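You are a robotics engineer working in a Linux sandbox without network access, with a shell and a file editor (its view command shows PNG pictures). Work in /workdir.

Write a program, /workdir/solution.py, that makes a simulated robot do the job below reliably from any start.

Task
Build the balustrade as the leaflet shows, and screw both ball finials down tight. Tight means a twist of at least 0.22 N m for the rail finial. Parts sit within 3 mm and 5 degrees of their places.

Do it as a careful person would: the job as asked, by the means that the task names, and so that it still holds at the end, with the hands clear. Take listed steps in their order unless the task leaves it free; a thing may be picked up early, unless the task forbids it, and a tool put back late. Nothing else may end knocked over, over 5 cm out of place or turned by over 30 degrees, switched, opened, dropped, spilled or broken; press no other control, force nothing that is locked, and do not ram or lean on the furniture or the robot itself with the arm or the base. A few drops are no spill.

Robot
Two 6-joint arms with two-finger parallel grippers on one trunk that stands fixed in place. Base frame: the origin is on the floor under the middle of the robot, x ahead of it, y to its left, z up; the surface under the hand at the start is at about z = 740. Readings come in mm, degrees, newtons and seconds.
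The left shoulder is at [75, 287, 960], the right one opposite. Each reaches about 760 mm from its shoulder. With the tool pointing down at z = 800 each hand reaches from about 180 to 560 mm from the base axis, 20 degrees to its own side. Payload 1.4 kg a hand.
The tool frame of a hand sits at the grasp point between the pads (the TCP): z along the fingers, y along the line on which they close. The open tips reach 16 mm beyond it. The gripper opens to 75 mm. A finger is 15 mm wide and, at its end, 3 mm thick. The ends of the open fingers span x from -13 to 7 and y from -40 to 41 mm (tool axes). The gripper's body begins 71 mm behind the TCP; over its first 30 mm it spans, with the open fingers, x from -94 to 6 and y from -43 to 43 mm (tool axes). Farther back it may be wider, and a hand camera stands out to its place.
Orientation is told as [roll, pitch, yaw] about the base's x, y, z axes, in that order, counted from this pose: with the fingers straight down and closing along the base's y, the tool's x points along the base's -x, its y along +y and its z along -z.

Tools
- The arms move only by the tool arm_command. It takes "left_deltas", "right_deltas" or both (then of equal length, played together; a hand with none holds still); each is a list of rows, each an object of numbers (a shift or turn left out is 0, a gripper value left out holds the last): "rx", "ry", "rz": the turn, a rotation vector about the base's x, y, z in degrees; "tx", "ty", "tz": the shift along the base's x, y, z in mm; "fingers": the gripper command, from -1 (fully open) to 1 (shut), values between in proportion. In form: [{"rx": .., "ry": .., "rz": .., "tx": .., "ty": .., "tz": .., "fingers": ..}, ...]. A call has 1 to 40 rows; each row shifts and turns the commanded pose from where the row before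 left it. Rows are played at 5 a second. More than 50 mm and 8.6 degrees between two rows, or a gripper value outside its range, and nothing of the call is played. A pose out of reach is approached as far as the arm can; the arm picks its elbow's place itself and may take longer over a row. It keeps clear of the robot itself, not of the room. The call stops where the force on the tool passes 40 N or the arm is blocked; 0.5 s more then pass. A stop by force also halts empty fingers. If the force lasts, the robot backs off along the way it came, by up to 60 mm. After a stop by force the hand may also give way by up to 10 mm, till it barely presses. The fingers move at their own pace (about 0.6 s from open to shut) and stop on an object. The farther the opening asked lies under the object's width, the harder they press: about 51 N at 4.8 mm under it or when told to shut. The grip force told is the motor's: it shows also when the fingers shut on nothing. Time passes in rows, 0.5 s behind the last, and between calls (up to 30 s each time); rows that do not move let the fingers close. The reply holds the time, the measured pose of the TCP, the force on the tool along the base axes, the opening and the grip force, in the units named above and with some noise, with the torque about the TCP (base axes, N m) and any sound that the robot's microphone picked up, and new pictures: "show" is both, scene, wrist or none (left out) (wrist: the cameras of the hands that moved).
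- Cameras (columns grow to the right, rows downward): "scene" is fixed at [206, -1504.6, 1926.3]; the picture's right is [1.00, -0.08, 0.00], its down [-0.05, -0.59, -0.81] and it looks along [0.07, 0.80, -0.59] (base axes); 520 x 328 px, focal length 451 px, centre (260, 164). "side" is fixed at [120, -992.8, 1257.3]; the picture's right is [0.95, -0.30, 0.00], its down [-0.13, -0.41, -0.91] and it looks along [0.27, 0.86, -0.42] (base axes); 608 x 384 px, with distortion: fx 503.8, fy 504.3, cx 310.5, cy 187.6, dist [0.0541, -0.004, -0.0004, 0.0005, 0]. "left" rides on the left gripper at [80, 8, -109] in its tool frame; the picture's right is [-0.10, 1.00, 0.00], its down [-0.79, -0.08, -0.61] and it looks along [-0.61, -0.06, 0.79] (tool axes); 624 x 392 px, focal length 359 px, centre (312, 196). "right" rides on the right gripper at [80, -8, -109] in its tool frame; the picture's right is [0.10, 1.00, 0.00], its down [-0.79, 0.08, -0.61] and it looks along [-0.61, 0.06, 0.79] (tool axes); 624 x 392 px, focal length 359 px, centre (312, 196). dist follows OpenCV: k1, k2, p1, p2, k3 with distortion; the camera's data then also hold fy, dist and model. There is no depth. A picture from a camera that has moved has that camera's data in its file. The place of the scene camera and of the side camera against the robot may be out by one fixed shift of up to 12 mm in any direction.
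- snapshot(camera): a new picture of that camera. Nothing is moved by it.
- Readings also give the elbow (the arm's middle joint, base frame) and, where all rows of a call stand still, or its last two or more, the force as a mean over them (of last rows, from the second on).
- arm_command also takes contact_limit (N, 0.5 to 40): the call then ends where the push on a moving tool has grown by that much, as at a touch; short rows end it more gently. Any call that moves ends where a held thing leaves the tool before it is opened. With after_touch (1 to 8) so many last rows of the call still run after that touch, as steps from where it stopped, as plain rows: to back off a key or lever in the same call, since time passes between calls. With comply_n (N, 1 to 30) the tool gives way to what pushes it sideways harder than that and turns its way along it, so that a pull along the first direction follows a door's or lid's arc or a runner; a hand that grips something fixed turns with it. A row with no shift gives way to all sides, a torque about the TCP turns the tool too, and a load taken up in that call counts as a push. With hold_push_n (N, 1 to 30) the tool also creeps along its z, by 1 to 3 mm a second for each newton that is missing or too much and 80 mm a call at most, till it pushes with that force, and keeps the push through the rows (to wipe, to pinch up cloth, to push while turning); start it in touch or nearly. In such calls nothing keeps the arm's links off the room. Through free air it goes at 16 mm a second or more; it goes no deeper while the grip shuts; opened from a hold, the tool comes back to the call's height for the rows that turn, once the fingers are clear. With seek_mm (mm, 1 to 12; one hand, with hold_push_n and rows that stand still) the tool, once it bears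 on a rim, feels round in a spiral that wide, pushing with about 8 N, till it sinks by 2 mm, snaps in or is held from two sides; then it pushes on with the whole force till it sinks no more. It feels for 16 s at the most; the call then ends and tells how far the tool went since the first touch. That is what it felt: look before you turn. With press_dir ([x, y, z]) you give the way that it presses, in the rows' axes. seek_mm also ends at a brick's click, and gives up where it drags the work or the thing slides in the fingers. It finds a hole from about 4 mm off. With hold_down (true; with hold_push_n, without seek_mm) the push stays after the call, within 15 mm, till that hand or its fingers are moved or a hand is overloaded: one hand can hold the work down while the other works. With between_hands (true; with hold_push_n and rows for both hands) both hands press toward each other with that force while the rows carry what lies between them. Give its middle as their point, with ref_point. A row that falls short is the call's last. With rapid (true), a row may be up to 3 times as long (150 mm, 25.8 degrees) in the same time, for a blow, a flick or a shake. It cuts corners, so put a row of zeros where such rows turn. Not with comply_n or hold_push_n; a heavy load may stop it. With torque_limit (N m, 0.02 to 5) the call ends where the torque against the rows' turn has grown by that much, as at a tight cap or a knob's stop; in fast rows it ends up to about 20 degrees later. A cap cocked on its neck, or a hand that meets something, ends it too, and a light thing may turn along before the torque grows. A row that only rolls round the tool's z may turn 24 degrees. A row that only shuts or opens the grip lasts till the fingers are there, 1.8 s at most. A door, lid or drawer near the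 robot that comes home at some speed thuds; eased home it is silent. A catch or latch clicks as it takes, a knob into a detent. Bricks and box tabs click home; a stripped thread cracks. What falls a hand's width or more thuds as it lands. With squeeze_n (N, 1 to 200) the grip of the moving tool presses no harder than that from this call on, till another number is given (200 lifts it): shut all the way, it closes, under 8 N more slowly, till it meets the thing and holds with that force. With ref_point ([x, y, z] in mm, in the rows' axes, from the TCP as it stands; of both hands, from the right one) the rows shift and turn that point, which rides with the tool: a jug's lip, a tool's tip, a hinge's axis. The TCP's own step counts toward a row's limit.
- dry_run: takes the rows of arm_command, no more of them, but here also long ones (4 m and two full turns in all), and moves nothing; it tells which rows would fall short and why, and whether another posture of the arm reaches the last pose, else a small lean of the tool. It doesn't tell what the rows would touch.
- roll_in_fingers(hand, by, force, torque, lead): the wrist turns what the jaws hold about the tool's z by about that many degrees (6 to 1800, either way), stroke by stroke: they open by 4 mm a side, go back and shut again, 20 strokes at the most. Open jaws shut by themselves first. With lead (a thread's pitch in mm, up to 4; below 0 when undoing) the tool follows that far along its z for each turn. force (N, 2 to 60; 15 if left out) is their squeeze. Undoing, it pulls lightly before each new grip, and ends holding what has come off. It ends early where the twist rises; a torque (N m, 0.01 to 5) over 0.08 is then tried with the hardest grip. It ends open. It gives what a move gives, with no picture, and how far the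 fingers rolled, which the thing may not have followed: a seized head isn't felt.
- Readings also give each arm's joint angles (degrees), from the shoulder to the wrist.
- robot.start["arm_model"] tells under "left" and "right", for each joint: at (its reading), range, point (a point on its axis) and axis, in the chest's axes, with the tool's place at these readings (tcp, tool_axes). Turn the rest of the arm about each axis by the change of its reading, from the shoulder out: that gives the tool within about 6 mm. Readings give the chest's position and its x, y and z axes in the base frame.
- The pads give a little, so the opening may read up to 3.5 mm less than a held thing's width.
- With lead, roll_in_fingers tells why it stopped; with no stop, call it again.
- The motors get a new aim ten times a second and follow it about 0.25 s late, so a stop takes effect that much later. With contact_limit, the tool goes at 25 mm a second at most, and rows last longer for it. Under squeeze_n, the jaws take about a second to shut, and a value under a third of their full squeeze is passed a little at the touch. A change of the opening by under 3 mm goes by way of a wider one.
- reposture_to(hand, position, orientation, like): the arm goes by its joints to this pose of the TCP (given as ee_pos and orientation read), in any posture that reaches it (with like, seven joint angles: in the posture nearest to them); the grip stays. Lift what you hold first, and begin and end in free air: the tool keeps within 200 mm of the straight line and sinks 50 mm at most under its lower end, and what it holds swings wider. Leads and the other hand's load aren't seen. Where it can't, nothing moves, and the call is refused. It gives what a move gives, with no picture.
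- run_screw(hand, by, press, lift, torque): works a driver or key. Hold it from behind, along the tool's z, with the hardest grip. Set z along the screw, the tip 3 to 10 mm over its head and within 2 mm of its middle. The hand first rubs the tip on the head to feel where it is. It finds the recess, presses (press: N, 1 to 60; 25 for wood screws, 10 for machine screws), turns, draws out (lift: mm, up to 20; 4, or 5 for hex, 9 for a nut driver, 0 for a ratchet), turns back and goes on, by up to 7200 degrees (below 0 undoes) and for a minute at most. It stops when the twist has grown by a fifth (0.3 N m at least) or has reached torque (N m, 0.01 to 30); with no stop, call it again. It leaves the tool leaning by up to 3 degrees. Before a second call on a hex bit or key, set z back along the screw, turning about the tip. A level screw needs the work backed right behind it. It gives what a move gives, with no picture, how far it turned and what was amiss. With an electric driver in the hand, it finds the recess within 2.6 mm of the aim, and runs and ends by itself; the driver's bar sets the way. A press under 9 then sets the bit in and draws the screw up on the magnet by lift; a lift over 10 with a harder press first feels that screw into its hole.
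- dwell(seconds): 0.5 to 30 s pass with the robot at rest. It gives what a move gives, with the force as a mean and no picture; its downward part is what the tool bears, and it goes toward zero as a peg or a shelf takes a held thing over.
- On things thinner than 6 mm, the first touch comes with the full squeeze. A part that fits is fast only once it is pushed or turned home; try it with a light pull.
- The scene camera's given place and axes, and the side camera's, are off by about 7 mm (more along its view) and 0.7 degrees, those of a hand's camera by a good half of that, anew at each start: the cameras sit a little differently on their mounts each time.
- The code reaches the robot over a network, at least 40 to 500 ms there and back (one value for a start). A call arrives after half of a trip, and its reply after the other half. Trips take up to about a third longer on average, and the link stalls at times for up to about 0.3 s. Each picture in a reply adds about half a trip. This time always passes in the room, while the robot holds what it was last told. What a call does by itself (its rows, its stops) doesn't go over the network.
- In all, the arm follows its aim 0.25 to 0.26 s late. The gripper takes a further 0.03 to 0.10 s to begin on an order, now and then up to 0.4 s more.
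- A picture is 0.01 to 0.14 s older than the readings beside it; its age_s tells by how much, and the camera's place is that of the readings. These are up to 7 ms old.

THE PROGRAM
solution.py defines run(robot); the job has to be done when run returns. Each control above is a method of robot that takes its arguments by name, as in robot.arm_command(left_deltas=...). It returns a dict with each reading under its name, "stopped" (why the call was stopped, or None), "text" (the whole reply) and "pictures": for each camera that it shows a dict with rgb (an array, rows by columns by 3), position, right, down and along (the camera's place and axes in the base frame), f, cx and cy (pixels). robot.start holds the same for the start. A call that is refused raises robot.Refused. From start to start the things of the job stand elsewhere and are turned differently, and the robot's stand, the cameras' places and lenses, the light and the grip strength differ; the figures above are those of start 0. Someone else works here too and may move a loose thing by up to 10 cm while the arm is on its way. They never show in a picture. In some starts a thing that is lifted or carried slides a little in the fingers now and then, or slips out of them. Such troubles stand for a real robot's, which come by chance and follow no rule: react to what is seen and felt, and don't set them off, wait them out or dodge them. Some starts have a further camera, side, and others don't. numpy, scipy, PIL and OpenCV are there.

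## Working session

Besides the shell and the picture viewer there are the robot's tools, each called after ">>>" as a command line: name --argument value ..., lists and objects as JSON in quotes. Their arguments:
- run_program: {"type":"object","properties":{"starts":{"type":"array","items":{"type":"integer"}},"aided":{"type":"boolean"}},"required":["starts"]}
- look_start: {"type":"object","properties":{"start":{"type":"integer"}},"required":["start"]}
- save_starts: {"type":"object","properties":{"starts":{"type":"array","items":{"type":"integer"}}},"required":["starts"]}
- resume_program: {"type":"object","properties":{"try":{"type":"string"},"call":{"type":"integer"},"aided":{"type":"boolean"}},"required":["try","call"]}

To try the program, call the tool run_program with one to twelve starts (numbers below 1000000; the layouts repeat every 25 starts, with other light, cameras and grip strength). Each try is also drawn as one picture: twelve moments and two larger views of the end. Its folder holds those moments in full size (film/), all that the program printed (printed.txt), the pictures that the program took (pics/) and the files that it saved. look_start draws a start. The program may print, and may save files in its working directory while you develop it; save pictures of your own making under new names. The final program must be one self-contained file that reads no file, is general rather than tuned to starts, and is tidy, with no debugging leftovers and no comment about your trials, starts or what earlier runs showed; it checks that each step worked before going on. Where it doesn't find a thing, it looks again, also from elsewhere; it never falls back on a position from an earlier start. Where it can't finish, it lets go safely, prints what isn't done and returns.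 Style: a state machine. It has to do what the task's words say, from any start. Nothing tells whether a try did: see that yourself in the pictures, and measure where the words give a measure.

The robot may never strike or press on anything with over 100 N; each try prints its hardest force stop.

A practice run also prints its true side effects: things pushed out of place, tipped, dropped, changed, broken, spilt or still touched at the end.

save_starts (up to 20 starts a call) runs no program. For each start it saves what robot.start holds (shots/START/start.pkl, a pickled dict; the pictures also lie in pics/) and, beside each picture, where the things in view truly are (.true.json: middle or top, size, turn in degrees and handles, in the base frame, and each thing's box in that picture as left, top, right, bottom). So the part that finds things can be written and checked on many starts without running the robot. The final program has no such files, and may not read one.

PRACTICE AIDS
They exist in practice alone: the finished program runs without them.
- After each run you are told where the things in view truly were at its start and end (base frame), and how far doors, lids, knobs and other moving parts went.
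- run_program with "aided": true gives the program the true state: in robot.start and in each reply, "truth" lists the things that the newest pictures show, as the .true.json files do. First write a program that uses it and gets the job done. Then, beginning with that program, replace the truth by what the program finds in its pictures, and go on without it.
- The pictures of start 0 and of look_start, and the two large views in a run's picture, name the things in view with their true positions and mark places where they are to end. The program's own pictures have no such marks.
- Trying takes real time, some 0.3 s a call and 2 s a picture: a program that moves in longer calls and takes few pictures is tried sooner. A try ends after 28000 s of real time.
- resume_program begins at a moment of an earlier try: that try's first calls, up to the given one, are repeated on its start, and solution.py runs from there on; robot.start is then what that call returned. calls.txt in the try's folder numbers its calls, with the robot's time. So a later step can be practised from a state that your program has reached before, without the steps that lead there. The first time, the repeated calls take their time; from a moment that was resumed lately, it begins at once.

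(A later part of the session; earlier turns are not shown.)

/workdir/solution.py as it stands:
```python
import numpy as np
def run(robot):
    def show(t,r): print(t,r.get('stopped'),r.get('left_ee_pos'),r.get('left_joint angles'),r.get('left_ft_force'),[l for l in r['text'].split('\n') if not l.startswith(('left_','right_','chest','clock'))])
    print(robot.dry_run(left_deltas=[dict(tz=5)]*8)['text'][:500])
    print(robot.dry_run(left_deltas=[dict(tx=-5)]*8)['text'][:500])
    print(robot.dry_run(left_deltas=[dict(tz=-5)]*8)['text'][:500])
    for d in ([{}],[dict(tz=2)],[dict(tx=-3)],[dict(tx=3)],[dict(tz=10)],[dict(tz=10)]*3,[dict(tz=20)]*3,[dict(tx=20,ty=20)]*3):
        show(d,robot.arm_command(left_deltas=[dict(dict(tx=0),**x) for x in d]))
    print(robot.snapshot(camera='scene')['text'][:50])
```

>>> run_program --starts '[471,472,473,474,475,476,477,478,479,480,481,482]' --aided false

```text
start 471: the program ran to its end; ended at 1917 s after 773 calls; force stops 0; side effects: none; picture: runs/030_start471/film.png
truly, at the start (base frame, mm): balustrade base middle [702.0, 96.0, 844.0], turned 168.0 degrees; post foot cover middle [507.0, 317.0, 764.0], turned 74.0 degrees; post foot cover middle [627.0, 449.0, 749.0], turned -130.0 degrees; plain baluster middle [560.0, 475.0, 837.0], turned -90.0 degrees; plain baluster middle [560.0, 415.0, 837.0], turned -90.0 degrees; plain baluster middle [560.0, 355.0, 837.0], turned -90.0 degrees; baluster sleeve middle [259.0, 426.0, 751.0], turned 89.0 degrees; baluster cup middle [468.0, 581.0, 755.0], turned 156.0 degrees; baluster sleeve middle [406.0, 363.0, 778.0], turned -142.0 degrees; baluster bead middle [594.0, -257.0, 756.0], turned 119.0 degrees; baluster bead middle [279.0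, -99.0, 771.0], turned -45.0 degrees; slim urn middle [316.0, -305.0, 786.0], turned 52.0 degrees; top rail middle [360.0, 114.0, 771.0], turned -90.0 degrees; finial collar middle [296.0, 137.0, 746.0], turned -156.0 degrees; finial collar middle [416.0, -366.0, 746.0], turned 13.0 degrees; rail finial middle [434.0, 31.0, 763.0], turned 125.0 degrees
truly, at the end (base frame, mm): balustrade base middle [511.0, 109.0, 844.0], turned -92.0 degrees; post foot cover middle [507.0, -16.0, 789.0], turned 67.0 degrees; post foot cover middle [514.0, 234.0, 789.0], turned -105.0 degrees; plain baluster middle [511.0, 109.0, 837.0], turned -108.0 degrees; plain baluster middle [509.0, 49.0, 837.0], turned -97.0 degrees; plain baluster middle [512.0, 169.0, 837.0], turned -110.0 degrees; baluster sleeve middle [509.0, 48.0, 803.0], turned -86.0 degrees; baluster cup middle [510.0, 109.0, 795.0], turned 53.0 degrees; baluster sleeve middle [512.0, 169.0, 803.0], turned -101.0 degrees; baluster bead middle [509.0, 49.0, 842.0], turned 136.0 degrees; baluster bead middle [512.0, 169.0, 842.0], turned 44.0 degrees; slim urn middle [511.0, 109.0, 841.0], turned -4.0 degrees; top rail middle [510.0, 110.0, 919.0], turned 88.0 degrees; finial collar middle [514.0, 234.0, 934.0], turned -79.0 degrees; finial collar middle [507.0, -15.0, 934.0], turned 42.0 degrees; rail finial middle [514.0, 234.0, 963.0], turned 174.0 degrees
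Step 2: the cover is in place.
Step 2: the cover is in place.
Step 3: the rod is in place.
Step 3: the rod is in place.
Step 3: the rod is in place.
Step 4: the cup is in place.
Step 4: the sleeve is in place.
Step 4: the sleeve is in place.
Step 5: the urn is in place.
Step 5: the bead is in place.
Step 5: the bead is in place.
Trouble: the right arm was held up: out of reach.
Step 6: the rail is in place.
Step 7: the collar is in place.
Step 7: the collar is in place.
Step 8: the finial is in place.
Step 8: the finial is tight.
Step 8: the finial is in place.
Step 8: the finial is tight.

start 472: the program ran to its end; ended at 1604 s after 619 calls; force stops 0; side effects: none; picture: runs/030_start472/film.png
truly, at the start (base frame, mm): balustrade base middle [464.0, 19.0, 844.0], turned -92.0 degrees; post foot cover middle [324.0, 418.0, 764.0], turned 11.0 degrees; post foot cover middle [239.0, 323.0, 764.0], turned -91.0 degrees; plain baluster middle [460.0, 375.0, 837.0], turned -90.0 degrees; plain baluster middle [460.0, 315.0, 837.0], turned -90.0 degrees; plain baluster middle [460.0, 255.0, 837.0], turned -90.0 degrees; baluster sleeve middle [253.0, 170.0, 751.0], turned -180.0 degrees; baluster cup middle [182.0, 232.0, 762.0], turned -80.0 degrees; baluster sleeve middle [185.0, 458.0, 763.0], turned 30.0 degrees; baluster bead middle [362.0, -437.0, 756.0], turned -82.0 degrees; baluster bead middle [431.0, -202.0, 771.0], turned 48.0 degrees; slim urn middle [258.0, -465.0, 771.0], turned 121.0 degrees; top rail middle [329.0, 31.0, 749.0], turned -94.0 degrees; finial collar middle [194.0, -60.0, 746.0], turned 167.0 degrees; finial collar middle [240.0, -295.0, 761.0], turned -90.0 degrees; rail finial middle [325.0, -355.0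, 778.0], turned -97.0 degrees
truly, at the end (base frame, mm): balustrade base middle [465.0, 18.0, 844.0], turned -91.0 degrees; post foot cover middle [462.0, -107.0, 789.0], turned 4.0 degrees; post foot cover middle [468.0, 143.0, 789.0], turned 69.0 degrees; plain baluster middle [465.0, 18.0, 837.0], turned -119.0 degrees; plain baluster middle [466.0, 78.0, 837.0], turned -62.0 degrees; plain baluster middle [463.0, -42.0, 837.0], turned -145.0 degrees; baluster sleeve middle [466.0, 78.0, 803.0], turned 49.0 degrees; baluster cup middle [464.0, 18.0, 795.0], turned 131.0 degrees; baluster sleeve middle [463.0, -42.0, 803.0], turned -146.0 degrees; baluster bead middle [463.0, -42.0, 842.0], turned 54.0 degrees; baluster bead middle [466.0, 79.0, 842.0], turned 64.0 degrees; slim urn middle [465.0, 18.0, 841.0], turned 101.0 degrees; top rail middle [465.0, 17.0, 919.0], turned -92.0 degrees; finial collar middle [468.0, 143.0, 934.0], turned -104.0 degrees; finial collar middle [461.0, -107.0, 934.0], turned 166.0 degrees; rail finial middle [468.0, 143.0, 963.0], turned -71.0 degrees
Step 2: the cover is in place.
Step 2: the cover is in place.
Step 3: the rod is in place.
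Step 3: the rod is in place.
Step 3: the rod is in place.
Step 4: the cup is in place.
Step 4: the sleeve is in place.
Step 4: the sleeve is in place.
Step 5: the urn is in place.
Step 5: the bead is in place.
Step 5: the bead is in place.
Step 6: the rail is in place.
Step 7: the collar is in place.
Step 7: the collar is in place.
Step 8: the finial is in place.
Step 8: the finial is tight.
Step 8: the finial is in place.
Step 8: the finial is tight.

start 473: the program ran to its end; ended at 1889 s after 682 calls; force stops 0; side effects: none; picture: runs/030_start473/film.png
truly, at the start (base frame, mm): balustrade base middle [458.0, 0.0, 844.0], turned -89.0 degrees; post foot cover middle [391.0, 464.0, 749.0], turned -16.0 degrees; post foot cover middle [255.0, 446.0, 757.0], turned -170.0 degrees; plain baluster middle [472.0, 365.0, 837.0], turned -92.0 degrees; plain baluster middle [470.0, 305.0, 837.0], turned -92.0 degrees; plain baluster middle [468.0, 245.0, 837.0], turned -92.0 degrees; baluster sleeve middle [316.0, 116.0, 763.0], turned 85.0 degrees; baluster cup middle [376.0, 286.0, 770.0], turned 103.0 degrees; baluster sleeve middle [337.0, 220.0, 778.0], turned -9.0 degrees; baluster bead middle [366.0, -204.0, 771.0], turned 39.0 degrees; baluster bead middle [400.0, -483.0, 756.0], turned 56.0 degrees; slim urn middle [577.0, -321.0, 771.0], turned -75.0 degrees; top rail middle [253.0, 13.0, 771.0], turned -92.0 degrees; finial collar middle [240.0, -225.0, 761.0], turned -90.0 degrees; finial collar middle [348.0, -40.0, 746.0], turned -81.0 degrees; rail finial middle [247.0, -448.0, 763.0], turned -126.0 degrees
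truly, at the end (base frame, mm): balustrade base middle [459.0, 0.0, 844.0], turned -89.0 degrees; post foot cover middle [456.0, 125.0, 789.0], turned -94.0 degrees; plain baluster middle [459.0, 0.0, 837.0], turned -119.0 degrees; plain baluster middle [458.0, 60.0, 837.0], turned -59.0 degrees; plain baluster middle [460.0, -60.0, 837.0], turned -131.0 degrees; baluster sleeve middle [461.0, -60.0, 803.0], turned -2.0 degrees; baluster cup middle [460.0, 0.0, 795.0], turned 147.0 degrees; baluster sleeve middle [459.0, 60.0, 803.0], turned -87.0 degrees; baluster bead middle [461.0, -60.0, 842.0], turned 143.0 degrees; baluster bead middle [458.0, 60.0, 842.0], turned 99.0 degrees; slim urn middle [460.0, 0.0, 841.0], turned 102.0 degrees; top rail middle [460.0, 0.0, 919.0], turned -89.0 degrees; finial collar middle [462.0, -124.0, 934.0], turned -35.0 degrees; finial collar middle [457.0, 125.0, 934.0], turned -73.0 degrees; rail finial middle [462.0, -125.0, 963.0], turned 45.0 degrees; rail finial middle [457.0, 125.0, 963.0], turned 40.0 degrees
Step 2: the cover is in place.
Trouble: the left arm was held up: stopped in row 6 (left hand): the held thing left the tool; the commanded pose is now the measured one.
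Step 2: the cover is in place.
Step 3: the rod is in place.
Step 3: the rod is in place.
Step 3: the rod is in place.
Step 4: the cup is in place.
Step 4: the sleeve is in place.
Step 4: the sleeve is in place.
Step 5: the urn is in place.
Step 5: the bead is in place.
Step 5: the bead is in place.
Step 6: the rail is in place.
Step 7: the collar is in place.
Step 7: the collar is in place.
Step 8: the finial is in place.
Step 8: the finial is tight.
Step 8: the finial is in place.
Step 8: the finial is tight.

start 474: the program ran to its end; ended at 1921 s after 670 calls; force stops 0; side effects: none; picture: runs/030_start474/film.png
truly, at the start (base frame, mm): balustrade base middle [589.0, -84.0, 844.0], turned -17.0 degrees; post foot cover middle [514.0, 364.0, 757.0], turned 121.0 degrees; post foot cover middle [358.0, 255.0, 764.0], turned -122.0 degrees; plain baluster middle [510.0, 286.0, 837.0], turned -97.0 degrees; plain baluster middle [502.0, 226.0, 837.0], turned -97.0 degrees; plain baluster middle [494.0, 167.0, 837.0], turned -97.0 degrees; baluster sleeve middle [267.0, 311.0, 778.0], turned -178.0 degrees; baluster cup middle [353.0, 341.0, 770.0], turned -17.0 degrees; baluster sleeve middle [240.0, -124.0, 763.0], turned 7.0 degrees; baluster bead middle [452.0, -453.0, 771.0], turned -35.0 degrees; baluster bead middle [370.0, -550.0, 756.0], turned -178.0 degrees; slim urn middle [557.0, -336.0, 786.0], turned 158.0 degrees; top rail middle [310.0, -90.0, 771.0], turned -90.0 degrees; finial collar middle [305.0, -320.0, 761.0], turned -90.0 degrees; finial collar middle [429.0, -547.0, 746.0], turned -140.0 degrees; rail finial middle [373.0, -161.0, 763.0], turned -67.0 degrees
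truly, at the end (base frame, mm): balustrade base middle [472.0, -88.0, 844.0], turned -60.0 degrees; post foot cover middle [410.0, 20.0, 789.0], turned -115.0 degrees; post foot cover middle [534.0, -197.0, 789.0], turned -159.0 degrees; plain baluster middle [442.0, -36.0, 837.0], turned -48.0 degrees; plain baluster middle [502.0, -140.0, 837.0], turned -144.0 degrees; plain baluster middle [472.0, -88.0, 837.0], turned -145.0 degrees; baluster sleeve middle [442.0, -36.0, 803.0], turned 109.0 degrees; baluster cup middle [472.0, -88.0, 795.0], turned -161.0 degrees; baluster sleeve middle [502.0, -140.0, 803.0], turned -66.0 degrees; baluster bead middle [442.0, -36.0, 842.0], turned -48.0 degrees; baluster bead middle [503.0, -140.0, 842.0], turned -155.0 degrees; slim urn middle [473.0, -88.0, 841.0], turned -167.0 degrees; top rail middle [472.0, -88.0, 919.0], turned -60.0 degrees; finial collar middle [534.0, -197.0, 934.0], turned -139.0 degrees; finial collar middle [409.0, 21.0, 934.0], turned -44.0 degrees; rail finial middle [410.0, 21.0, 963.0], turned -28.0 degrees
Step 2: the cover is in place.
Step 2: the cover is in place.
Step 3: the rod is in place.
Step 3: the rod is in place.
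Step 3: the rod is in place.
Step 4: the sleeve is in place.
Step 4: the cup is in place.
Step 4: the sleeve is in place.
Step 5: the bead is in place.
Step 5: the urn is in place.
Step 5: the bead is in place.
Step 6: the rail is in place.
Step 7: the collar is in place.
Step 7: the collar is in place.
Step 8: the finial is in place.
Step 8: the finial is tight.
Step 8: the finial is in place.
Step 8: the finial is tight.

start 475: the program ran to its end; ended at 1826 s after 629 calls; force stops 0; side effects: none; picture: runs/030_start475/film.png
truly, at the start (base frame, mm): balustrade base middle [389.0, -48.0, 844.0], turned 93.0 degrees; post foot cover middle [319.0, 243.0, 764.0], turned 120.0 degrees; post foot cover middle [211.0, 284.0, 764.0], turned 46.0 degrees; plain baluster middle [454.0, 360.0, 837.0], turned -85.0 degrees; plain baluster middle [459.0, 300.0, 837.0], turned -85.0 degrees; plain baluster middle [464.0, 240.0, 837.0], turned -85.0 degrees; baluster sleeve middle [558.0, 90.0, 763.0], turned -72.0 degrees; baluster cup middle [313.0, 430.0, 755.0], turned -69.0 degrees; baluster sleeve middle [184.0, -18.0, 763.0], turned -103.0 degrees; baluster bead middle [522.0, -15.0, 756.0], turned -40.0 degrees; baluster bead middle [493.0, -277.0, 771.0], turned 75.0 degrees; slim urn middle [482.0, -354.0, 786.0], turned 59.0 degrees; top rail middle [258.0, -14.0, 771.0], turned -84.0 degrees; finial collar middle [240.0, -275.0, 761.0], turned -90.0 degrees; finial collar middle [240.0, -345.0, 761.0], turned -90.0 degrees; rail finial middle [367.0, -490.0, 763.0], turned -150.0 degrees
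truly, at the end (base frame, mm): balustrade base middle [389.0, -49.0, 844.0], turned 93.0 degrees; post foot cover middle [395.0, -173.0, 789.0], turned 129.0 degrees; post foot cover middle [383.0, 76.0, 789.0], turned 79.0 degrees; plain baluster middle [386.0, 11.0, 837.0], turned -101.0 degrees; plain baluster middle [392.0, -108.0, 837.0], turned -138.0 degrees; baluster sleeve middle [385.0, 11.0, 803.0], turned -110.0 degrees; baluster cup middle [388.0, -49.0, 795.0], turned 49.0 degrees; baluster sleeve middle [391.0, -109.0, 803.0], turned -11.0 degrees; baluster bead middle [385.0, 11.0, 842.0], turned -170.0 degrees; baluster bead middle [392.0, -109.0, 842.0], turned 133.0 degrees; slim urn middle [388.0, -49.0, 841.0], turned -16.0 degrees; top rail middle [388.0, -49.0, 919.0], turned -87.0 degrees; finial collar middle [394.0, -173.0, 934.0], turned -166.0 degrees; finial collar middle [383.0, 76.0, 934.0], turned 74.0 degrees; rail finial middle [395.0, -173.0, 963.0], turned -45.0 degrees; rail finial middle [382.0, 76.0, 963.0], turned -73.0 degrees
Step 2: the cover is in place.
Step 2: the cover is in place.
Step 3: the rod is in place.
Step 3: the rod is in place.
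Step 3: the rod is in place.
Step 4: the cup is in place.
Step 4: the sleeve is in place.
Step 4: the sleeve is in place.
Step 5: the urn is in place.
Trouble: the left arm was held up: stopped in row 8 (left hand): the held thing left the tool; the commanded pose is now the measured one.
Step 5: the bead is in place.
Step 5: the bead is in place.
Step 6: the rail is in place.
Step 7: the collar is in place.
Step 7: the collar is in place.
Step 8: the finial is in place.
Step 8: the finial is tight.
Trouble: the right arm was held up: stopped in row 1 (right hand): the held thing left the tool; the commanded pose is now the measured one.
Step 8: the finial is in place.
Step 8: the finial is tight.

start 476: the program ran to its end; ended at 1699 s after 655 calls; force stops 0; side effects: none; picture: runs/030_start476/film.png
truly, at the start (base frame, mm): balustrade base middle [467.0, -37.0, 844.0], turned -89.0 degrees; post foot cover middle [275.0, 304.0, 764.0], turned -20.0 degrees; post foot cover middle [497.0, 197.0, 749.0], turned 14.0 degrees; plain baluster middle [440.0, 343.0, 837.0], turned -94.0 degrees; plain baluster middle [436.0, 283.0, 837.0], turned -94.0 degrees; plain baluster middle [432.0, 223.0, 837.0], turned -94.0 degrees; baluster sleeve middle [378.0, 175.0, 778.0], turned 1.0 degrees; baluster cup middle [372.0, 420.0, 762.0], turned 48.0 degrees; baluster sleeve middle [216.0, 114.0, 763.0], turned -1.0 degrees; baluster bead middle [448.0, -305.0, 771.0], turned -16.0 degrees; baluster bead middle [380.0, -504.0, 756.0], turned -44.0 degrees; slim urn middle [489.0, -407.0, 786.0], turned -147.0 degrees; top rail middle [260.0, -40.0, 771.0], turned -90.0 degrees; finial collar middle [240.0, -275.0, 761.0], turned -90.0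 degrees; finial collar middle [343.0, -104.0, 746.0], turned -174.0 degrees; rail finial middle [339.0, -316.0, 778.0], turned 73.0 degrees
truly, at the end (base frame, mm): balustrade base middle [472.0, -35.0, 844.0], turned -91.0 degrees; post foot cover middle [474.0, 91.0, 789.0], turned 46.0 degrees; post foot cover middle [469.0, -160.0, 789.0], turned -158.0 degrees; plain baluster middle [473.0, 25.0, 837.0], turned -162.0 degrees; plain baluster middle [471.0, -35.0, 837.0], turned -113.0 degrees; plain baluster middle [471.0, -95.0, 837.0], turned -149.0 degrees; baluster sleeve middle [472.0, 25.0, 803.0], turned -66.0 degrees; baluster cup middle [471.0, -35.0, 795.0], turned -117.0 degrees; baluster sleeve middle [471.0, -95.0, 803.0], turned -153.0 degrees; baluster bead middle [473.0, 25.0, 842.0], turned 25.0 degrees; baluster bead middle [471.0, -95.0, 842.0], turned 58.0 degrees; slim urn middle [471.0, -35.0, 841.0], turned 157.0 degrees; top rail middle [472.0, -34.0, 919.0], turned -91.0 degrees; finial collar middle [468.0, -160.0, 934.0], turned 130.0 degrees; finial collar middle [473.0, 90.0, 934.0], turned -169.0 degrees; rail finial middle [474.0, 90.0, 963.0], turned -157.0 degrees
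Step 2: the cover is in place.
Step 2: the cover is in place.
Step 3: the rod is in place.
Step 3: the rod is in place.
Step 3: the rod is in place.
Step 4: the cup is in place.
Step 4: the sleeve is in place.
Step 4: the sleeve is in place.
Step 5: the urn is in place.
Step 5: the bead is in place.
Step 5: the bead is in place.
Step 6: the rail is in place.
Step 7: the collar is in place.
Step 7: the collar is in place.
Step 8: the finial is in place.
Step 8: the finial is tight.
Step 8: the finial is in place.
Step 8: the finial is tight.

start 477: the program ran to its end; ended at 1625 s after 629 calls; force stops 0; side effects: none; picture: runs/030_start477/film.png
truly, at the start (base frame, mm): balustrade base middle [514.0, -38.0, 844.0], turned -91.0 degrees; post foot cover middle [586.0, 258.0, 749.0], turned -110.0 degrees; post foot cover middle [386.0, 70.0, 749.0], turned -48.0 degrees; plain baluster middle [498.0, 355.0, 837.0], turned -88.0 degrees; plain baluster middle [500.0, 295.0, 837.0], turned -88.0 degrees; plain baluster middle [502.0, 235.0, 837.0], turned -88.0 degrees; baluster sleeve middle [578.0, 327.0, 763.0], turned 2.0 degrees; baluster cup middle [410.0, 273.0, 770.0], turned -93.0 degrees; baluster sleeve middle [315.0, 194.0, 778.0], turned 123.0 degrees; baluster bead middle [378.0, -191.0, 756.0], turned 163.0 degrees; baluster bead middle [578.0, -364.0, 756.0], turned -78.0 degrees; slim urn middle [371.0, -274.0, 786.0], turned 13.0 degrees; top rail middle [303.0, -28.0, 771.0], turned -89.0 degrees; finial collar middle [369.0, -50.0, 746.0], turned -81.0 degrees; finial collar middle [381.0, -134.0, 746.0], turned -89.0 degrees; rail finial middle [301.0, -364.0, 778.0], turned 162.0 degrees
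truly, at the end (base frame, mm): balustrade base middle [498.0, -45.0, 844.0], turned -97.0 degrees; post foot cover middle [513.0, 79.0, 789.0], turned -74.0 degrees; post foot cover middle [483.0, -170.0, 789.0], turned -85.0 degrees; plain baluster middle [505.0, 14.0, 837.0], turned -89.0 degrees; plain baluster middle [491.0, -105.0, 837.0], turned -76.0 degrees; plain baluster middle [498.0, -45.0, 837.0], turned -161.0 degrees; baluster sleeve middle [505.0, 14.0, 803.0], turned 27.0 degrees; baluster cup middle [498.0, -45.0, 795.0], turned -53.0 degrees; baluster sleeve middle [491.0, -105.0, 803.0], turned 62.0 degrees; baluster bead middle [504.0, 14.0, 842.0], turned 138.0 degrees; baluster bead middle [491.0, -105.0, 842.0], turned -37.0 degrees; slim urn middle [498.0, -46.0, 841.0], turned 48.0 degrees; top rail middle [497.0, -46.0, 919.0], turned -97.0 degrees; finial collar middle [512.0, 79.0, 934.0], turned -148.0 degrees; finial collar middle [482.0, -169.0, 934.0], turned 6.0 degrees; rail finial middle [513.0, 79.0, 963.0], turned 179.0 degrees
Step 2: the cover is in place.
Step 2: the cover is in place.
Step 3: the rod is in place.
Step 3: the rod is in place.
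Step 3: the rod is in place.
Trouble: the fingers have not closed on the cup.
Step 4: the cup is in place.
Step 4: the sleeve is in place.
Step 4: the sleeve is in place.
Step 5: the urn is in place.
Step 5: the bead is in place.
Step 5: the bead is in place.
Step 6: the rail is in place.
Step 7: the collar is in place.
Step 7: the collar is in place.
Step 8: the finial is in place.
Step 8: the finial is tight.
Step 8: the finial is in place.
Step 8: the finial is tight.

start 478: the program ran to its end; ended at 1631 s after 574 calls; force stops 0; side effects: none; picture: runs/030_start478/film.png
truly, at the start (base frame, mm): balustrade base middle [450.0, 10.0, 844.0], turned -90.0 degrees; post foot cover middle [268.0, 270.0, 764.0], turned -66.0 degrees; post foot cover middle [253.0, 495.0, 749.0], turned 52.0 degrees; plain baluster middle [430.0, 404.0, 837.0], turned -90.0 degrees; plain baluster middle [430.0, 344.0, 837.0], turned -90.0 degrees; plain baluster middle [430.0, 284.0, 837.0], turned -90.0 degrees; baluster sleeve middle [551.0, 262.0, 763.0], turned -18.0 degrees; baluster cup middle [347.0, -1.0, 755.0], turned -25.0 degrees; baluster sleeve middle [333.0, 171.0, 763.0], turned -128.0 degrees; baluster bead middle [200.0, -363.0, 771.0], turned 126.0 degrees; baluster bead middle [291.0, -325.0, 771.0], turned 71.0 degrees; slim urn middle [557.0, 7.0, 771.0], turned -77.0 degrees; top rail middle [253.0, 9.0, 771.0], turned -87.0 degrees; finial collar middle [226.0, -221.0, 761.0], turned -91.0 degrees; finial collar middle [263.0, -445.0, 746.0], turned -15.0 degrees; rail finial middle [373.0, -431.0, 763.0], turned -32.0 degrees
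truly, at the end (base frame, mm): balustrade base middle [450.0, 10.0, 844.0], turned -90.0 degrees; post foot cover middle [449.0, -115.0, 789.0], turned -108.0 degrees; post foot cover middle [450.0, 135.0, 789.0], turned 156.0 degrees; plain baluster middle [450.0, 70.0, 837.0], turned -71.0 degrees; plain baluster middle [450.0, 10.0, 837.0], turned -131.0 degrees; plain baluster middle [450.0, -50.0, 837.0], turned -59.0 degrees; baluster sleeve middle [449.0, 70.0, 803.0], turned -36.0 degrees; baluster cup middle [449.0, 10.0, 795.0], turned -8.0 degrees; baluster sleeve middle [450.0, -50.0, 803.0], turned 166.0 degrees; baluster bead middle [450.0, -49.0, 842.0], turned 70.0 degrees; baluster bead middle [450.0, 71.0, 842.0], turned 5.0 degrees; slim urn middle [450.0, 9.0, 841.0], turned 2.0 degrees; top rail middle [449.0, 11.0, 919.0], turned -90.0 degrees; finial collar middle [450.0, 135.0, 934.0], turned -36.0 degrees; finial collar middle [450.0, -115.0, 934.0], turned 26.0 degrees; rail finial middle [449.0, 135.0, 963.0], turned 7.0 degrees
Step 2: the cover is in place.
Step 2: the cover is in place.
Step 3: the rod is in place.
Step 3: the rod is in place.
Step 3: the rod is in place.
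Step 4: the cup is in place.
Step 4: the sleeve is in place.
Step 4: the sleeve is in place.
Step 5: the urn is in place.
Step 5: the bead is in place.
Step 5: the bead is in place.
Step 6: the rail is in place.
Step 7: the collar is in place.
Step 7: the collar is in place.
Step 8: the finial is in place.
Step 8: the finial is tight.
Step 8: the finial is in place.
Step 8: the finial is tight.

start 479: the program ran to its end; ended at 2130 s after 775 calls; force stops 0; side effects: none; picture: runs/030_start479/film.png
truly, at the start (base frame, mm): balustrade base middle [558.0, 55.0, 844.0], turned 13.0 degrees; post foot cover middle [324.0, 437.0, 764.0], turned -100.0 degrees; post foot cover middle [310.0, 285.0, 764.0], turned 99.0 degrees; plain baluster middle [519.0, 406.0, 837.0], turned -91.0 degrees; plain baluster middle [517.0, 346.0, 837.0], turned -91.0 degrees; plain baluster middle [516.0, 286.0, 837.0], turned -91.0 degrees; baluster sleeve middle [596.0, 429.0, 763.0], turned -174.0 degrees; baluster cup middle [441.0, 308.0, 770.0], turned -147.0 degrees; baluster sleeve middle [556.0, 501.0, 763.0], turned 173.0 degrees; baluster bead middle [278.0, -431.0, 756.0], turned 102.0 degrees; baluster bead middle [394.0, -391.0, 756.0], turned -12.0 degrees; slim urn middle [434.0, -92.0, 771.0], turned -133.0 degrees; top rail middle [326.0, 50.0, 771.0], turned -83.0 degrees; finial collar middle [288.0, -185.0, 761.0], turned -90.0 degrees; finial collar middle [288.0, -255.0, 761.0], turned -90.0 degrees; rail finial middle [510.0, -362.0, 778.0], turned -46.0 degrees
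truly, at the end (base frame, mm): balustrade base middle [528.0, 141.0, 844.0], turned 36.0 degrees; post foot cover middle [426.0, 67.0, 789.0], turned -136.0 degrees; post foot cover middle [628.0, 214.0, 789.0], turned 27.0 degrees; plain baluster middle [528.0, 141.0, 837.0], turned -89.0 degrees; plain baluster middle [576.0, 176.0, 837.0], turned -89.0 degrees; plain baluster middle [479.0, 105.0, 837.0], turned -159.0 degrees; baluster sleeve middle [576.0, 176.0, 803.0], turned -125.0 degrees; baluster cup middle [527.0, 141.0, 795.0], turned -158.0 degrees; baluster sleeve middle [479.0, 105.0, 803.0], turned 123.0 degrees; baluster bead middle [576.0, 176.0, 842.0], turned 150.0 degrees; baluster bead middle [478.0, 105.0, 842.0], turned 109.0 degrees; slim urn middle [527.0, 141.0, 841.0], turned 180.0 degrees; top rail middle [527.0, 140.0, 919.0], turned 36.0 degrees; finial collar middle [629.0, 215.0, 934.0], turned 18.0 degrees; finial collar middle [427.0, 68.0, 934.0], turned 42.0 degrees; rail finial middle [427.0, 67.0, 963.0], turned -10.0 degrees
Step 2: the cover is in place.
Step 2: the cover is in place.
Step 3: the rod is in place.
Step 3: the rod is in place.
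Step 3: the rod is in place.
Step 4: the sleeve is in place.
Step 4: the cup is in place.
Step 4: the sleeve is in place.
Step 5: the bead is in place.
Step 5: the urn is in place.
Step 5: the bead is in place.
Step 6: the rail is in place.
Step 7: the collar is in place.
Step 7: the collar is in place.
Trouble: the right arm was held up: stopped in row 1 (right hand): the held thing left the tool; the commanded pose is now the measured one.
Step 8: the finial is in place.
Step 8: the finial is tight.
Step 8: the finial is in place.
Step 8: the finial is tight.

start 480: the program ran to its end; ended at 1763 s after 650 calls; force stops 0; side effects: none; picture: runs/030_start480/film.png
truly, at the start (base frame, mm): balustrade base middle [512.0, -145.0, 844.0], turned -93.0 degrees; post foot cover middle [383.0, 156.0, 764.0], turned -19.0 degrees; post foot cover middle [315.0, 317.0, 749.0], turned 70.0 degrees; plain baluster middle [508.0, 213.0, 837.0], turned -93.0 degrees; plain baluster middle [505.0, 153.0, 837.0], turned -93.0 degrees; plain baluster middle [503.0, 93.0, 837.0], turned -93.0 degrees; baluster sleeve middle [258.0, -18.0, 763.0], turned 169.0 degrees; baluster cup middle [407.0, 307.0, 758.0], turned 178.0 degrees; baluster sleeve middle [503.0, 47.0, 778.0], turned -172.0 degrees; baluster bead middle [468.0, -344.0, 771.0], turned 172.0 degrees; baluster bead middle [375.0, -597.0, 756.0], turned -57.0 degrees; slim urn middle [443.0, -640.0, 771.0], turned -127.0 degrees; top rail middle [319.0, -148.0, 771.0], turned -92.0 degrees; finial collar middle [290.0, -375.0, 761.0], turned -90.0 degrees; finial collar middle [394.0, -265.0, 746.0], turned 176.0 degrees; rail finial middle [542.0, -524.0, 778.0], turned 37.0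 degrees
truly, at the end (base frame, mm): balustrade base middle [512.0, -145.0, 844.0], turned -94.0 degrees; post foot cover middle [503.0, -269.0, 789.0], turned -137.0 degrees; post foot cover middle [521.0, -20.0, 789.0], turned 95.0 degrees; plain baluster middle [512.0, -145.0, 837.0], turned -81.0 degrees; plain baluster middle [516.0, -85.0, 837.0], turned -138.0 degrees; plain baluster middle [508.0, -204.0, 837.0], turned -163.0 degrees; baluster sleeve middle [516.0, -84.0, 803.0], turned 156.0 degrees; baluster cup middle [512.0, -145.0, 795.0], turned -11.0 degrees; baluster sleeve middle [508.0, -204.0, 803.0], turned 178.0 degrees; baluster bead middle [516.0, -85.0, 842.0], turned -163.0 degrees; baluster bead middle [507.0, -205.0, 842.0], turned 13.0 degrees; slim urn middle [512.0, -144.0, 841.0], turned -42.0 degrees; top rail middle [512.0, -144.0, 919.0], turned 86.0 degrees; finial collar middle [503.0, -268.0, 934.0], turned 68.0 degrees; finial collar middle [521.0, -21.0, 934.0], turned -41.0 degrees; rail finial middle [503.0, -269.0, 963.0], turned 85.0 degrees
Step 2: the cover is in place.
Step 2: the cover is in place.
Step 3: the rod is in place.
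Step 3: the rod is in place.
Step 3: the rod is in place.
Step 4: the cup is in place.
Step 4: the sleeve is in place.
Step 4: the sleeve is in place.
Step 5: the urn is in place.
Step 5: the bead is in place.
Step 5: the bead is in place.
Step 6: the rail is in place.
Step 7: the collar is in place.
Step 7: the collar is in place.
Step 8: the finial is in place.
Step 8: the finial is tight.
Step 8: the finial is in place.
Step 8: the finial is tight.

start 481: the program ran to its end; ended at 1587 s after 648 calls; force stops 0; side effects: none; picture: runs/030_start481/film.png
truly, at the start (base frame, mm): balustrade base middle [480.0, -13.0, 844.0], turned 16.0 degrees; post foot cover middle [480.0, 194.0, 764.0], turned 93.0 degrees; post foot cover middle [369.0, 441.0, 757.0], turned -18.0 degrees; plain baluster middle [468.0, 365.0, 837.0], turned -89.0 degrees; plain baluster middle [468.0, 305.0, 837.0], turned -89.0 degrees; plain baluster middle [469.0, 245.0, 837.0], turned -89.0 degrees; baluster sleeve middle [269.0, 291.0, 778.0], turned 9.0 degrees; baluster cup middle [229.0, 367.0, 770.0], turned -19.0 degrees; baluster sleeve middle [283.0, 454.0, 763.0], turned 179.0 degrees; baluster bead middle [228.0, -401.0, 771.0], turned 2.0 degrees; baluster bead middle [481.0, -248.0, 771.0], turned -94.0 degrees; slim urn middle [434.0, -344.0, 786.0], turned -47.0 degrees; top rail middle [253.0, 9.0, 771.0], turned -92.0 degrees; finial collar middle [265.0, -226.0, 761.0], turned -93.0 degrees; finial collar middle [261.0, -296.0, 761.0], turned -93.0 degrees; rail finial middle [213.0, -185.0, 763.0], turned -150.0 degrees
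truly, at the end (base frame, mm): balustrade base middle [478.0, 15.0, 844.0], turned 27.0 degrees; post foot cover middle [367.0, -42.0, 789.0], turned 25.0 degrees; post foot cover middle [589.0, 72.0, 789.0], turned 118.0 degrees; plain baluster middle [531.0, 42.0, 837.0], turned -97.0 degrees; plain baluster middle [478.0, 15.0, 837.0], turned -73.0 degrees; plain baluster middle [425.0, -12.0, 837.0], turned -170.0 degrees; baluster sleeve middle [425.0, -12.0, 803.0], turned -119.0 degrees; baluster cup middle [478.0, 15.0, 795.0], turned -99.0 degrees; baluster sleeve middle [532.0, 43.0, 803.0], turned -142.0 degrees; baluster bead middle [424.0, -12.0, 842.0], turned -7.0 degrees; baluster bead middle [531.0, 42.0, 842.0], turned -30.0 degrees; slim urn middle [478.0, 15.0, 841.0], turned -57.0 degrees; top rail middle [478.0, 15.0, 919.0], turned -153.0 degrees; finial collar middle [588.0, 72.0, 934.0], turned 21.0 degrees; finial collar middle [366.0, -42.0, 934.0], turned 30.0 degrees; rail finial middle [589.0, 72.0, 963.0], turned -17.0 degrees
Step 2: the cover is in place.
Step 2: the cover is in place.
Step 3: the rod is in place.
Step 3: the rod is in place.
Step 3: the rod is in place.
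Step 4: the sleeve is in place.
Step 4: the cup is in place.
Step 4: the sleeve is in place.
Step 5: the bead is in place.
Step 5: the urn is in place.
Step 5: the bead is in place.
Step 6: the rail is in place.
Step 7: the collar is in place.
Step 7: the collar is in place.
Step 8: the finial is in place.
Step 8: the finial is tight.
Step 8: the finial is in place.
Step 8: the finial is tight.

start 482: the program ran to its end; ended at 1569 s after 602 calls; force stops 0; side effects: none; picture: runs/030_start482/film.png
truly, at the start (base frame, mm): balustrade base middle [500.0, 60.0, 844.0], turned -90.0 degrees; post foot cover middle [371.0, 531.0, 749.0], turned -112.0 degrees; post foot cover middle [373.0, 308.0, 764.0], turned -3.0 degrees; plain baluster middle [510.0, 425.0, 837.0], turned -90.0 degrees; plain baluster middle [510.0, 365.0, 837.0], turned -90.0 degrees; plain baluster middle [510.0, 305.0, 837.0], turned -90.0 degrees; baluster sleeve middle [405.0, 124.0, 763.0], turned 174.0 degrees; baluster cup middle [394.0, 207.0, 755.0], turned 18.0 degrees; baluster sleeve middle [380.0, 47.0, 763.0], turned -93.0 degrees; baluster bead middle [363.0, -174.0, 771.0], turned -98.0 degrees; baluster bead middle [480.0, -150.0, 771.0], turned -157.0 degrees; slim urn middle [515.0, -343.0, 786.0], turned 26.0 degrees; top rail middle [311.0, 77.0, 771.0], turned -89.0 degrees; finial collar middle [350.0, -405.0, 746.0], turned 36.0 degrees; finial collar middle [290.0, -245.0, 761.0], turned -90.0 degrees; rail finial middle [238.0, -322.0, 763.0], turned -173.0 degrees
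truly, at the end (base frame, mm): balustrade base middle [498.0, 61.0, 844.0], turned -90.0 degrees; post foot cover middle [498.0, 186.0, 789.0], turned -8.0 degrees; post foot cover middle [498.0, -64.0, 789.0], turned -92.0 degrees; plain baluster middle [498.0, 1.0, 837.0], turned -96.0 degrees; plain baluster middle [498.0, 61.0, 837.0], turned -83.0 degrees; plain baluster middle [498.0, 121.0, 837.0], turned -120.0 degrees; baluster sleeve middle [498.0, 121.0, 803.0], turned 155.0 degrees; baluster cup middle [498.0, 61.0, 795.0], turned 109.0 degrees; baluster sleeve middle [498.0, 1.0, 803.0], turned -88.0 degrees; baluster bead middle [498.0, 121.0, 842.0], turned -127.0 degrees; baluster bead middle [498.0, 1.0, 842.0], turned 149.0 degrees; slim urn middle [498.0, 61.0, 841.0], turned -4.0 degrees; top rail middle [498.0, 60.0, 919.0], turned 90.0 degrees; finial collar middle [498.0, -65.0, 934.0], turned 68.0 degrees; finial collar middle [498.0, 186.0, 934.0], turned -60.0 degrees; rail finial middle [498.0, -64.0, 963.0], turned -30.0 degrees
Step 2: the cover is in place.
Step 2: the cover is in place.
Step 3: the rod is in place.
Step 3: the rod is in place.
Step 3: the rod is in place.
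Step 4: the cup is in place.
Step 4: the sleeve is in place.
Step 4: the sleeve is in place.
Step 5: the urn is in place.
Step 5: the bead is in place.
Step 5: the bead is in place.
Step 6: the rail is in place.
Step 7: the collar is in place.
Step 7: the collar is in place.
Step 8: the finial is in place.
Step 8: the finial is tight.
Step 8: the finial is in place.
Step 8: the finial is tight.
```

```bash
cd /workdir && cmp solution.py sol_C.py && ls runs/030_start471 runs/030_start471/film && python3 -c "
from PIL import Image
import glob
print(Image.open('runs/030_start471/film.png').size)
for f in sorted(glob.glob('runs/030_start471/film/*')): 
    try: print(f, Image.open(f).size)
    except Exception as e: print(f)
"; tail -25 runs/030_start471/calls.txt | cut -c1-300
```

```text
runs/030_start471:
calls.txt
film
film.png
pics
printed.txt
solution.py

runs/030_start471/film:
00_0s.png
01_53s.png
02_116s.png
03_194s.png
04_306s.png
05_482s.png
06_663s.png
07_864s.png
08_1065s.png
09_1315s.png
10_1622s.png
11_1917s.png
(1280, 1000)
runs/030_start471/film/00_0s.png (640, 400)
runs/030_start471/film/01_53s.png (640, 400)
runs/030_start471/film/02_116s.png (640, 400)
runs/030_start471/film/03_194s.png (640, 400)
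runs/030_start471/film/04_306s.png (640, 400)
runs/030_start471/film/05_482s.png (640, 400)
runs/030_start471/film/06_663s.png (640, 400)
runs/030_start471/film/07_864s.png (640, 400)
runs/030_start471/film/08_1065s.png (640, 400)
runs/030_start471/film/09_1315s.png (640, 400)
runs/030_start471/film/10_1622s.png (640, 400)
runs/030_start471/film/11_1917s.png (640, 400)
749 1860.8 s arm_command
750 1866.2 s arm_command
751 1867.5 s arm_command
752 1872.5 s arm_command
753 1874.0 s arm_command
754 1879.3 s arm_command
755 1880.8 s arm_command
756 1885.8 s arm_command
757 1887.2 s arm_command
758 1890.7 s arm_command
759 1891.4 s reposture_to
760 1892.2 s reposture_to
761 1893.6 s arm_command
762 1896.1 s arm_command
763 1897.6 s arm_command
764 1900.2 s arm_command
765 1901.5 s arm_command
766 1902.9 s arm_command
767 1903.9 s arm_command
768 1905.7 s arm_command
769 1906.4 s arm_command
770 1909.4 s arm_command
771 1910.1 s arm_command
772 1911.6 s arm_command
773 1916.8 s arm_command
```

View /workdir/runs/030_start471/film.png

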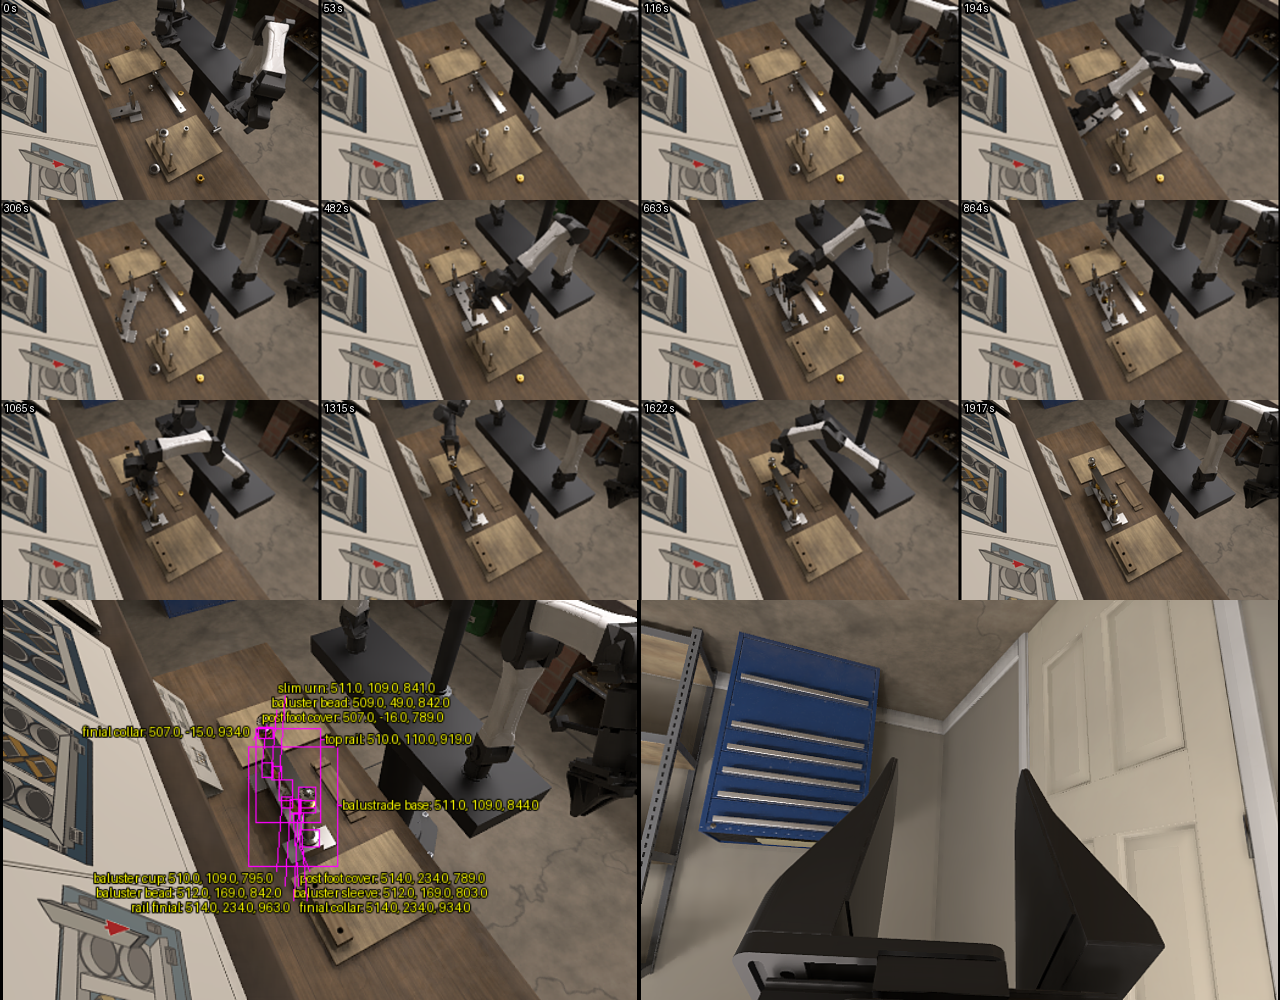

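```bash
cd /workdir && ls runs/030_start471/pics | tail -12; for s in $(seq 471 482); do echo $s $(ls runs/030_start$s/pics/*.png | wc -l) $(ls runs/030_start$s/pics/*.png | tail -8 | xargs -n1 basename | tr '\n' ' '); done; sed -n 1,40p mont.py
```

```text
733_left.json
733_left.png
735_left.json
735_left.png
743_left.json
743_left.png
753_left.json
753_left.png
835_left.json
835_left.png
837_left.json
837_left.png
471 129 728_left.png 730_left.png 733_left.png 735_left.png 743_left.png 753_left.png 835_left.png 837_left.png
472 112 577_right.png 579_right.png 581_right.png 583_right.png 590_right.png 600_left.png 676_left.png 679_right.png
473 121 634_right.png 636_right.png 638_right.png 643_left.png 652_left.png 661_left.png 741_left.png 744_right.png
474 111 624_right.png 626_right.png 628_right.png 631_left.png 639_left.png 650_left.png 732_left.png 735_right.png
475 116 588_right.png 590_right.png 592_right.png 594_right.png 601_right.png 613_right.png 688_right.png 691_right.png
476 112 609_right.png 611_right.png 613_right.png 615_right.png 622_right.png 632_right.png 712_right.png 716_left.png
477 109 587_left.png 590_right.png 593_right.png 595_right.png 601_right.png 610_right.png 686_right.png 689_left.png
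478 103 527_left.png 530_right.png 532_right.png 535_right.png 542_right.png 554_left.png 631_left.png 633_left.png
479 135 730_right.png 737_right.png 739_right.png 742_left.png 749_left.png 758_left.png 840_left.png 842_left.png
480 117 592_right.png 594_right.png 597_right.png 599_right.png 605_right.png 614_right.png 708_right.png 711_right.png
481 109 608_left.png 611_right.png 613_right.png 615_right.png 622_right.png 632_right.png 707_right.png 709_right.png
482 103 552_left.png 554_left.png 556_left.png 559_left.png 567_left.png 577_left.png 659_left.png 661_left.png
import sys,glob,json,cv2,numpy as np,os
d,lo,hi=sys.argv[1],int(sys.argv[2]),int(sys.argv[3]);step=int(sys.argv[4]) if len(sys.argv)>4 else 1
T={int(l.split()[0]):(float(l.split()[1]),l.split()[3]) for l in open(d+'/calls.txt')}
fs=sorted((int(os.path.basename(f).split('_')[0]),f) for f in glob.glob(d+'/pics/*.png'));fs=[x for x in fs if lo<=x[0]<=hi][::step][:30];ims=[]
for n,f in fs:
    j=json.load(open(f[:-3]+'json'));im=cv2.resize(cv2.imread(f),(312,196),interpolation=cv2.INTER_AREA)
    cv2.putText(im,f"{n} {f.split('_')[-1][0]} {T.get(n,(0,))[0]:.0f}s {np.round(j['position']).astype(int)}",(2,12),0,.42,(0,255,255),1);ims.append(im)
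while len(ims)%5: ims.append(0*ims[0])
cv2.imwrite('v/t.png',np.vstack([np.hstack(ims[i:i+5]) for i in range(0,len(ims),5)]))
```

```bash
cd /workdir && sed -n '/^class State/,$p' src/85_job* | head -260
```

```text
class State(Enum):
    SURVEY = auto()
    TAKE_STOCK = auto()
    SEARCH = auto()
    PLACE_BASE = auto()
    CHOOSE = auto()
    PICK = auto()
    SET_DOWN = auto()
    FIT = auto()
    CHECK = auto()
    TIGHTEN = auto()
    RECOVER = auto()
    FINISH = auto()
    DONE = auto()


class Job:
    """Each state is the method of its name, and returns the next state."""

    PATIENCE = 60       # changes of state allowed between two finished seats
    MOST_TROUBLES = 12  # the same for steps that go wrong
    MOST_PULLS = 20

    def __init__(self, robot):
        self.robot, self.arms = robot, [Arm(robot, name) for name in SIDES]
        self.arms[0].other, self.arms[1].other = self.arms[1], self.arms[0]
        self.scene = Scene(self.arms)
        self.planner, self.towing, self.lookout = Planner(self.scene), Towing(self.scene), Lookout(self.scene)
        self.hands = Hands(self.scene, self.planner, self.lookout)
        self.state, self.patience = State.SURVEY, self.PATIENCE
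        self.seat = self.move = None
        self.confirmed = None                           # the marks of the part that has just had a close look
        self.hint = np.array([350.0, 0, TABLE_Z])       # where to begin looking for what is missing
        self.searches = self.pulls = self.attempts = self.troubles = 0

    def advance(self):
        try:
            self.state = getattr(self, self.state.name.lower())()
        except (Trouble, self.robot.Refused) as trouble:
            print(f"Trouble: {trouble}.")
            self.state, self.troubles = State.RECOVER, self.troubles + 1
        self.patience -= 1
        if (self.patience < 0 or self.troubles > self.MOST_TROUBLES) and self.state is not State.DONE:
            self.state = State.FINISH

    def survey(self):
        for arm in self.arms:
            arm.anchor()
        self.lookout.survey()
        return State.TAKE_STOCK

    def take_stock(self):
        scene = self.scene
        if not scene.base:
            return State.SEARCH
        for seat in scene.open_seats():
            if seat.tried and scene.is_in(seat):
                self.fill(seat)
        self.seat = next((seat for seat in scene.seats if seat.filled and not seat.finished), None)
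        if self.seat:
            return State.TIGHTEN
        if not scene.open_seats():
            return State.FINISH
        if not scene.loose(scene.next_seat().kind) or (scene.missing() and self.searches < 6):
            return State.SEARCH
        awkward = self.towing.awkwardness(scene.base.pose[None])[0] > 0
        return State.PLACE_BASE if awkward and self.pulls < self.MOST_PULLS else State.CHOOSE

    def search(self):
        self.searches += 1
        self.patience += 1.5
        if not self.lookout.search(self.hint):
            self.scene.floor.searched[:] = False
            self.patience -= 20
        self.scene.fit_furniture()
        return State.TAKE_STOCK

    def place_base(self):
        self.pulls += 1
        self.hands.look_at_base(1)
        pull, blockers = self.towing.next_pull()
        self.patience = self.PATIENCE
        if blockers:
            self.move = self.planner.removal(blockers[0], self.scene.base.footing())
            return State.PICK
        if not pull:
            return State.CHOOSE if self.scene.loose(self.scene.next_seat().kind) else State.SEARCH
        self.hands.tow(*pull)
        return State.TAKE_STOCK

    def choose(self):
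        """Takes a close look at the next part, and then plans its move."""
        self.seat = self.scene.next_seat()
        for part in self.scene.loose(self.seat.kind):
            if set(part.marks) == self.confirmed:
                self.move = self.planner.next_move(part, self.seat)
                return State.PICK
        self.confirm(self.planner.part_for(self.seat))
        return State.TAKE_STOCK

    def confirm(self, part):
        """Looks whether a part is where it was, and from lower down as well if it has a right way up."""
        chart, before = self.scene.chart, self.scene.chart.pictures
        for mark, slope in product(part.marks, (65,) if part.shape.reversible or part.kind == "rail" else (35, 65)):
            if mark in chart.marks:
                self.lookout.inspect(chart.value(mark), slope)
        unseen = [mark for mark in part.marks if mark.seen <= before]
        for mark in unseen:
            chart.distrust(mark, 1.0)
            self.lose_track(part.centre)
        if part.kind == "rail":
            self.scene.fit_furniture()
        self.confirmed = None if unseen else set(part.marks)

    def pick(self):
        if set(self.move.part.marks) != self.confirmed:
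            self.confirm(self.move.part)
        if not self.confirmed:
            return State.TAKE_STOCK
        self.confirmed, self.attempts = None, 0
        self.hands.pick(self.move)
        return State.SET_DOWN if self.move.rest else State.FIT

    def set_down(self):
        self.confirm(self.hands.set_down(self.move))
        return State.TAKE_STOCK

    def fit(self):
        self.attempts += 1
        way = self.planner.way_in(self.move.arm, self.seat)
        if way is None or self.attempts > 5:
            self.move.arm.shunned.append(self.move.arm.build.solve(*hand_pose(self.move.part, self.move.grip)))
            return State.SET_DOWN
        return State.CHECK if self.hands.fit(self.move.arm, self.seat, *way, helped=self.attempts > 1) else State.FIT

    def look_at(self, seat):
        """Whether new pictures, from up to four sides, show the seat's part in its place."""
        scene, before = self.scene, self.scene.chart.pictures
        for slope in (35, 55, 35, 65):
            for _, point, _ in scene.base.seated(seat).landmarks()[:1 + (seat.kind == "rail")]:
                self.lookout.inspect(point, slope, across=scene.base.axes[:, 0])
            if scene.is_in(seat, before):
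                return True
        return False

    def fill(self, seat):
        seat.filled, self.patience, self.troubles = True, self.PATIENCE, 0
        print(f"Step {seat.step}: the {seat.kind} is in place.")

    def check(self):
        if not self.look_at(self.seat):
            self.hands.look_at_base(10)
            raise Trouble(f"the {self.seat.kind} is not seen to be in its seat")
        self.fill(self.seat)
        return State.TAKE_STOCK

    def tighten(self):
        if not self.scene.occupant(self.seat):
            self.look_at(self.seat)
        finial = self.scene.occupant(self.seat)
        if not finial:
            self.seat.filled = False
            raise Trouble("the finial is not on its stud")
        self.scene.follow_finial(self.seat, finial)
        tight = self.hands.tighten(self.seat, finial)
        seen, base = self.look_at(self.seat), self.scene.base
        with suppress(NoWay):       # the turning may have slid the base
            self.lookout.inspect(base.point(-self.seat.x, STUD_TOP), 50, across=base.axes[:, 0])
        if not (seen and tight):
            raise Trouble("the finial is not tight yet")
        self.seat.tight, self.patience, self.troubles = True, self.PATIENCE, 0
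        print(f"Step {self.seat.step}: the finial is tight.")
        return State.TAKE_STOCK

    def lose_track(self, place):
        self.hint, self.searches = place, 0
        self.scene.floor.searched[:] = False

    def recover(self):
        self.confirmed = None
        self.scene.fit_furniture()
        mishaps = []
        for arm in (arm for arm in self.arms if not is_parked(arm)):
            if arm.held and not width_fits(arm.held.kind, arm.grip(SHUT)):
                self.lose_track(arm.pose()[0])
                self.scene.let_go(arm)
                arm.halted = True
            if arm.halted:
                mishaps.append(arm.pose()[0])
            arm.halted = False
            self.hands.withdraw(arm)
        for place in mishaps:
            self.lookout.overlook(place)
        if any(arm.held for arm in self.arms):
            return State.SET_DOWN if self.move.rest else State.FIT
        return State.TAKE_STOCK

    def finish(self):
        for arm in (arm for arm in self.arms if not is_parked(arm)):
            with suppress(Trouble, self.robot.Refused):
                self.hands.withdraw(arm)
                if arm.held:
                    self.hands.set_down(self.move)
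            with suppress(Trouble, self.robot.Refused):
                if arm.held:
                    self.hands.abandon(arm)
                self.lookout.park(arm)
        for seat in self.scene.seats:
            if not seat.finished:
                print(f"Not done: step {seat.step}, the {seat.kind} is not {'tight' if seat.filled else 'in place'}.")
        return State.DONE


def run(robot):
    job = Job(robot)
    while job.state is not State.DONE:
        job.advance()
```

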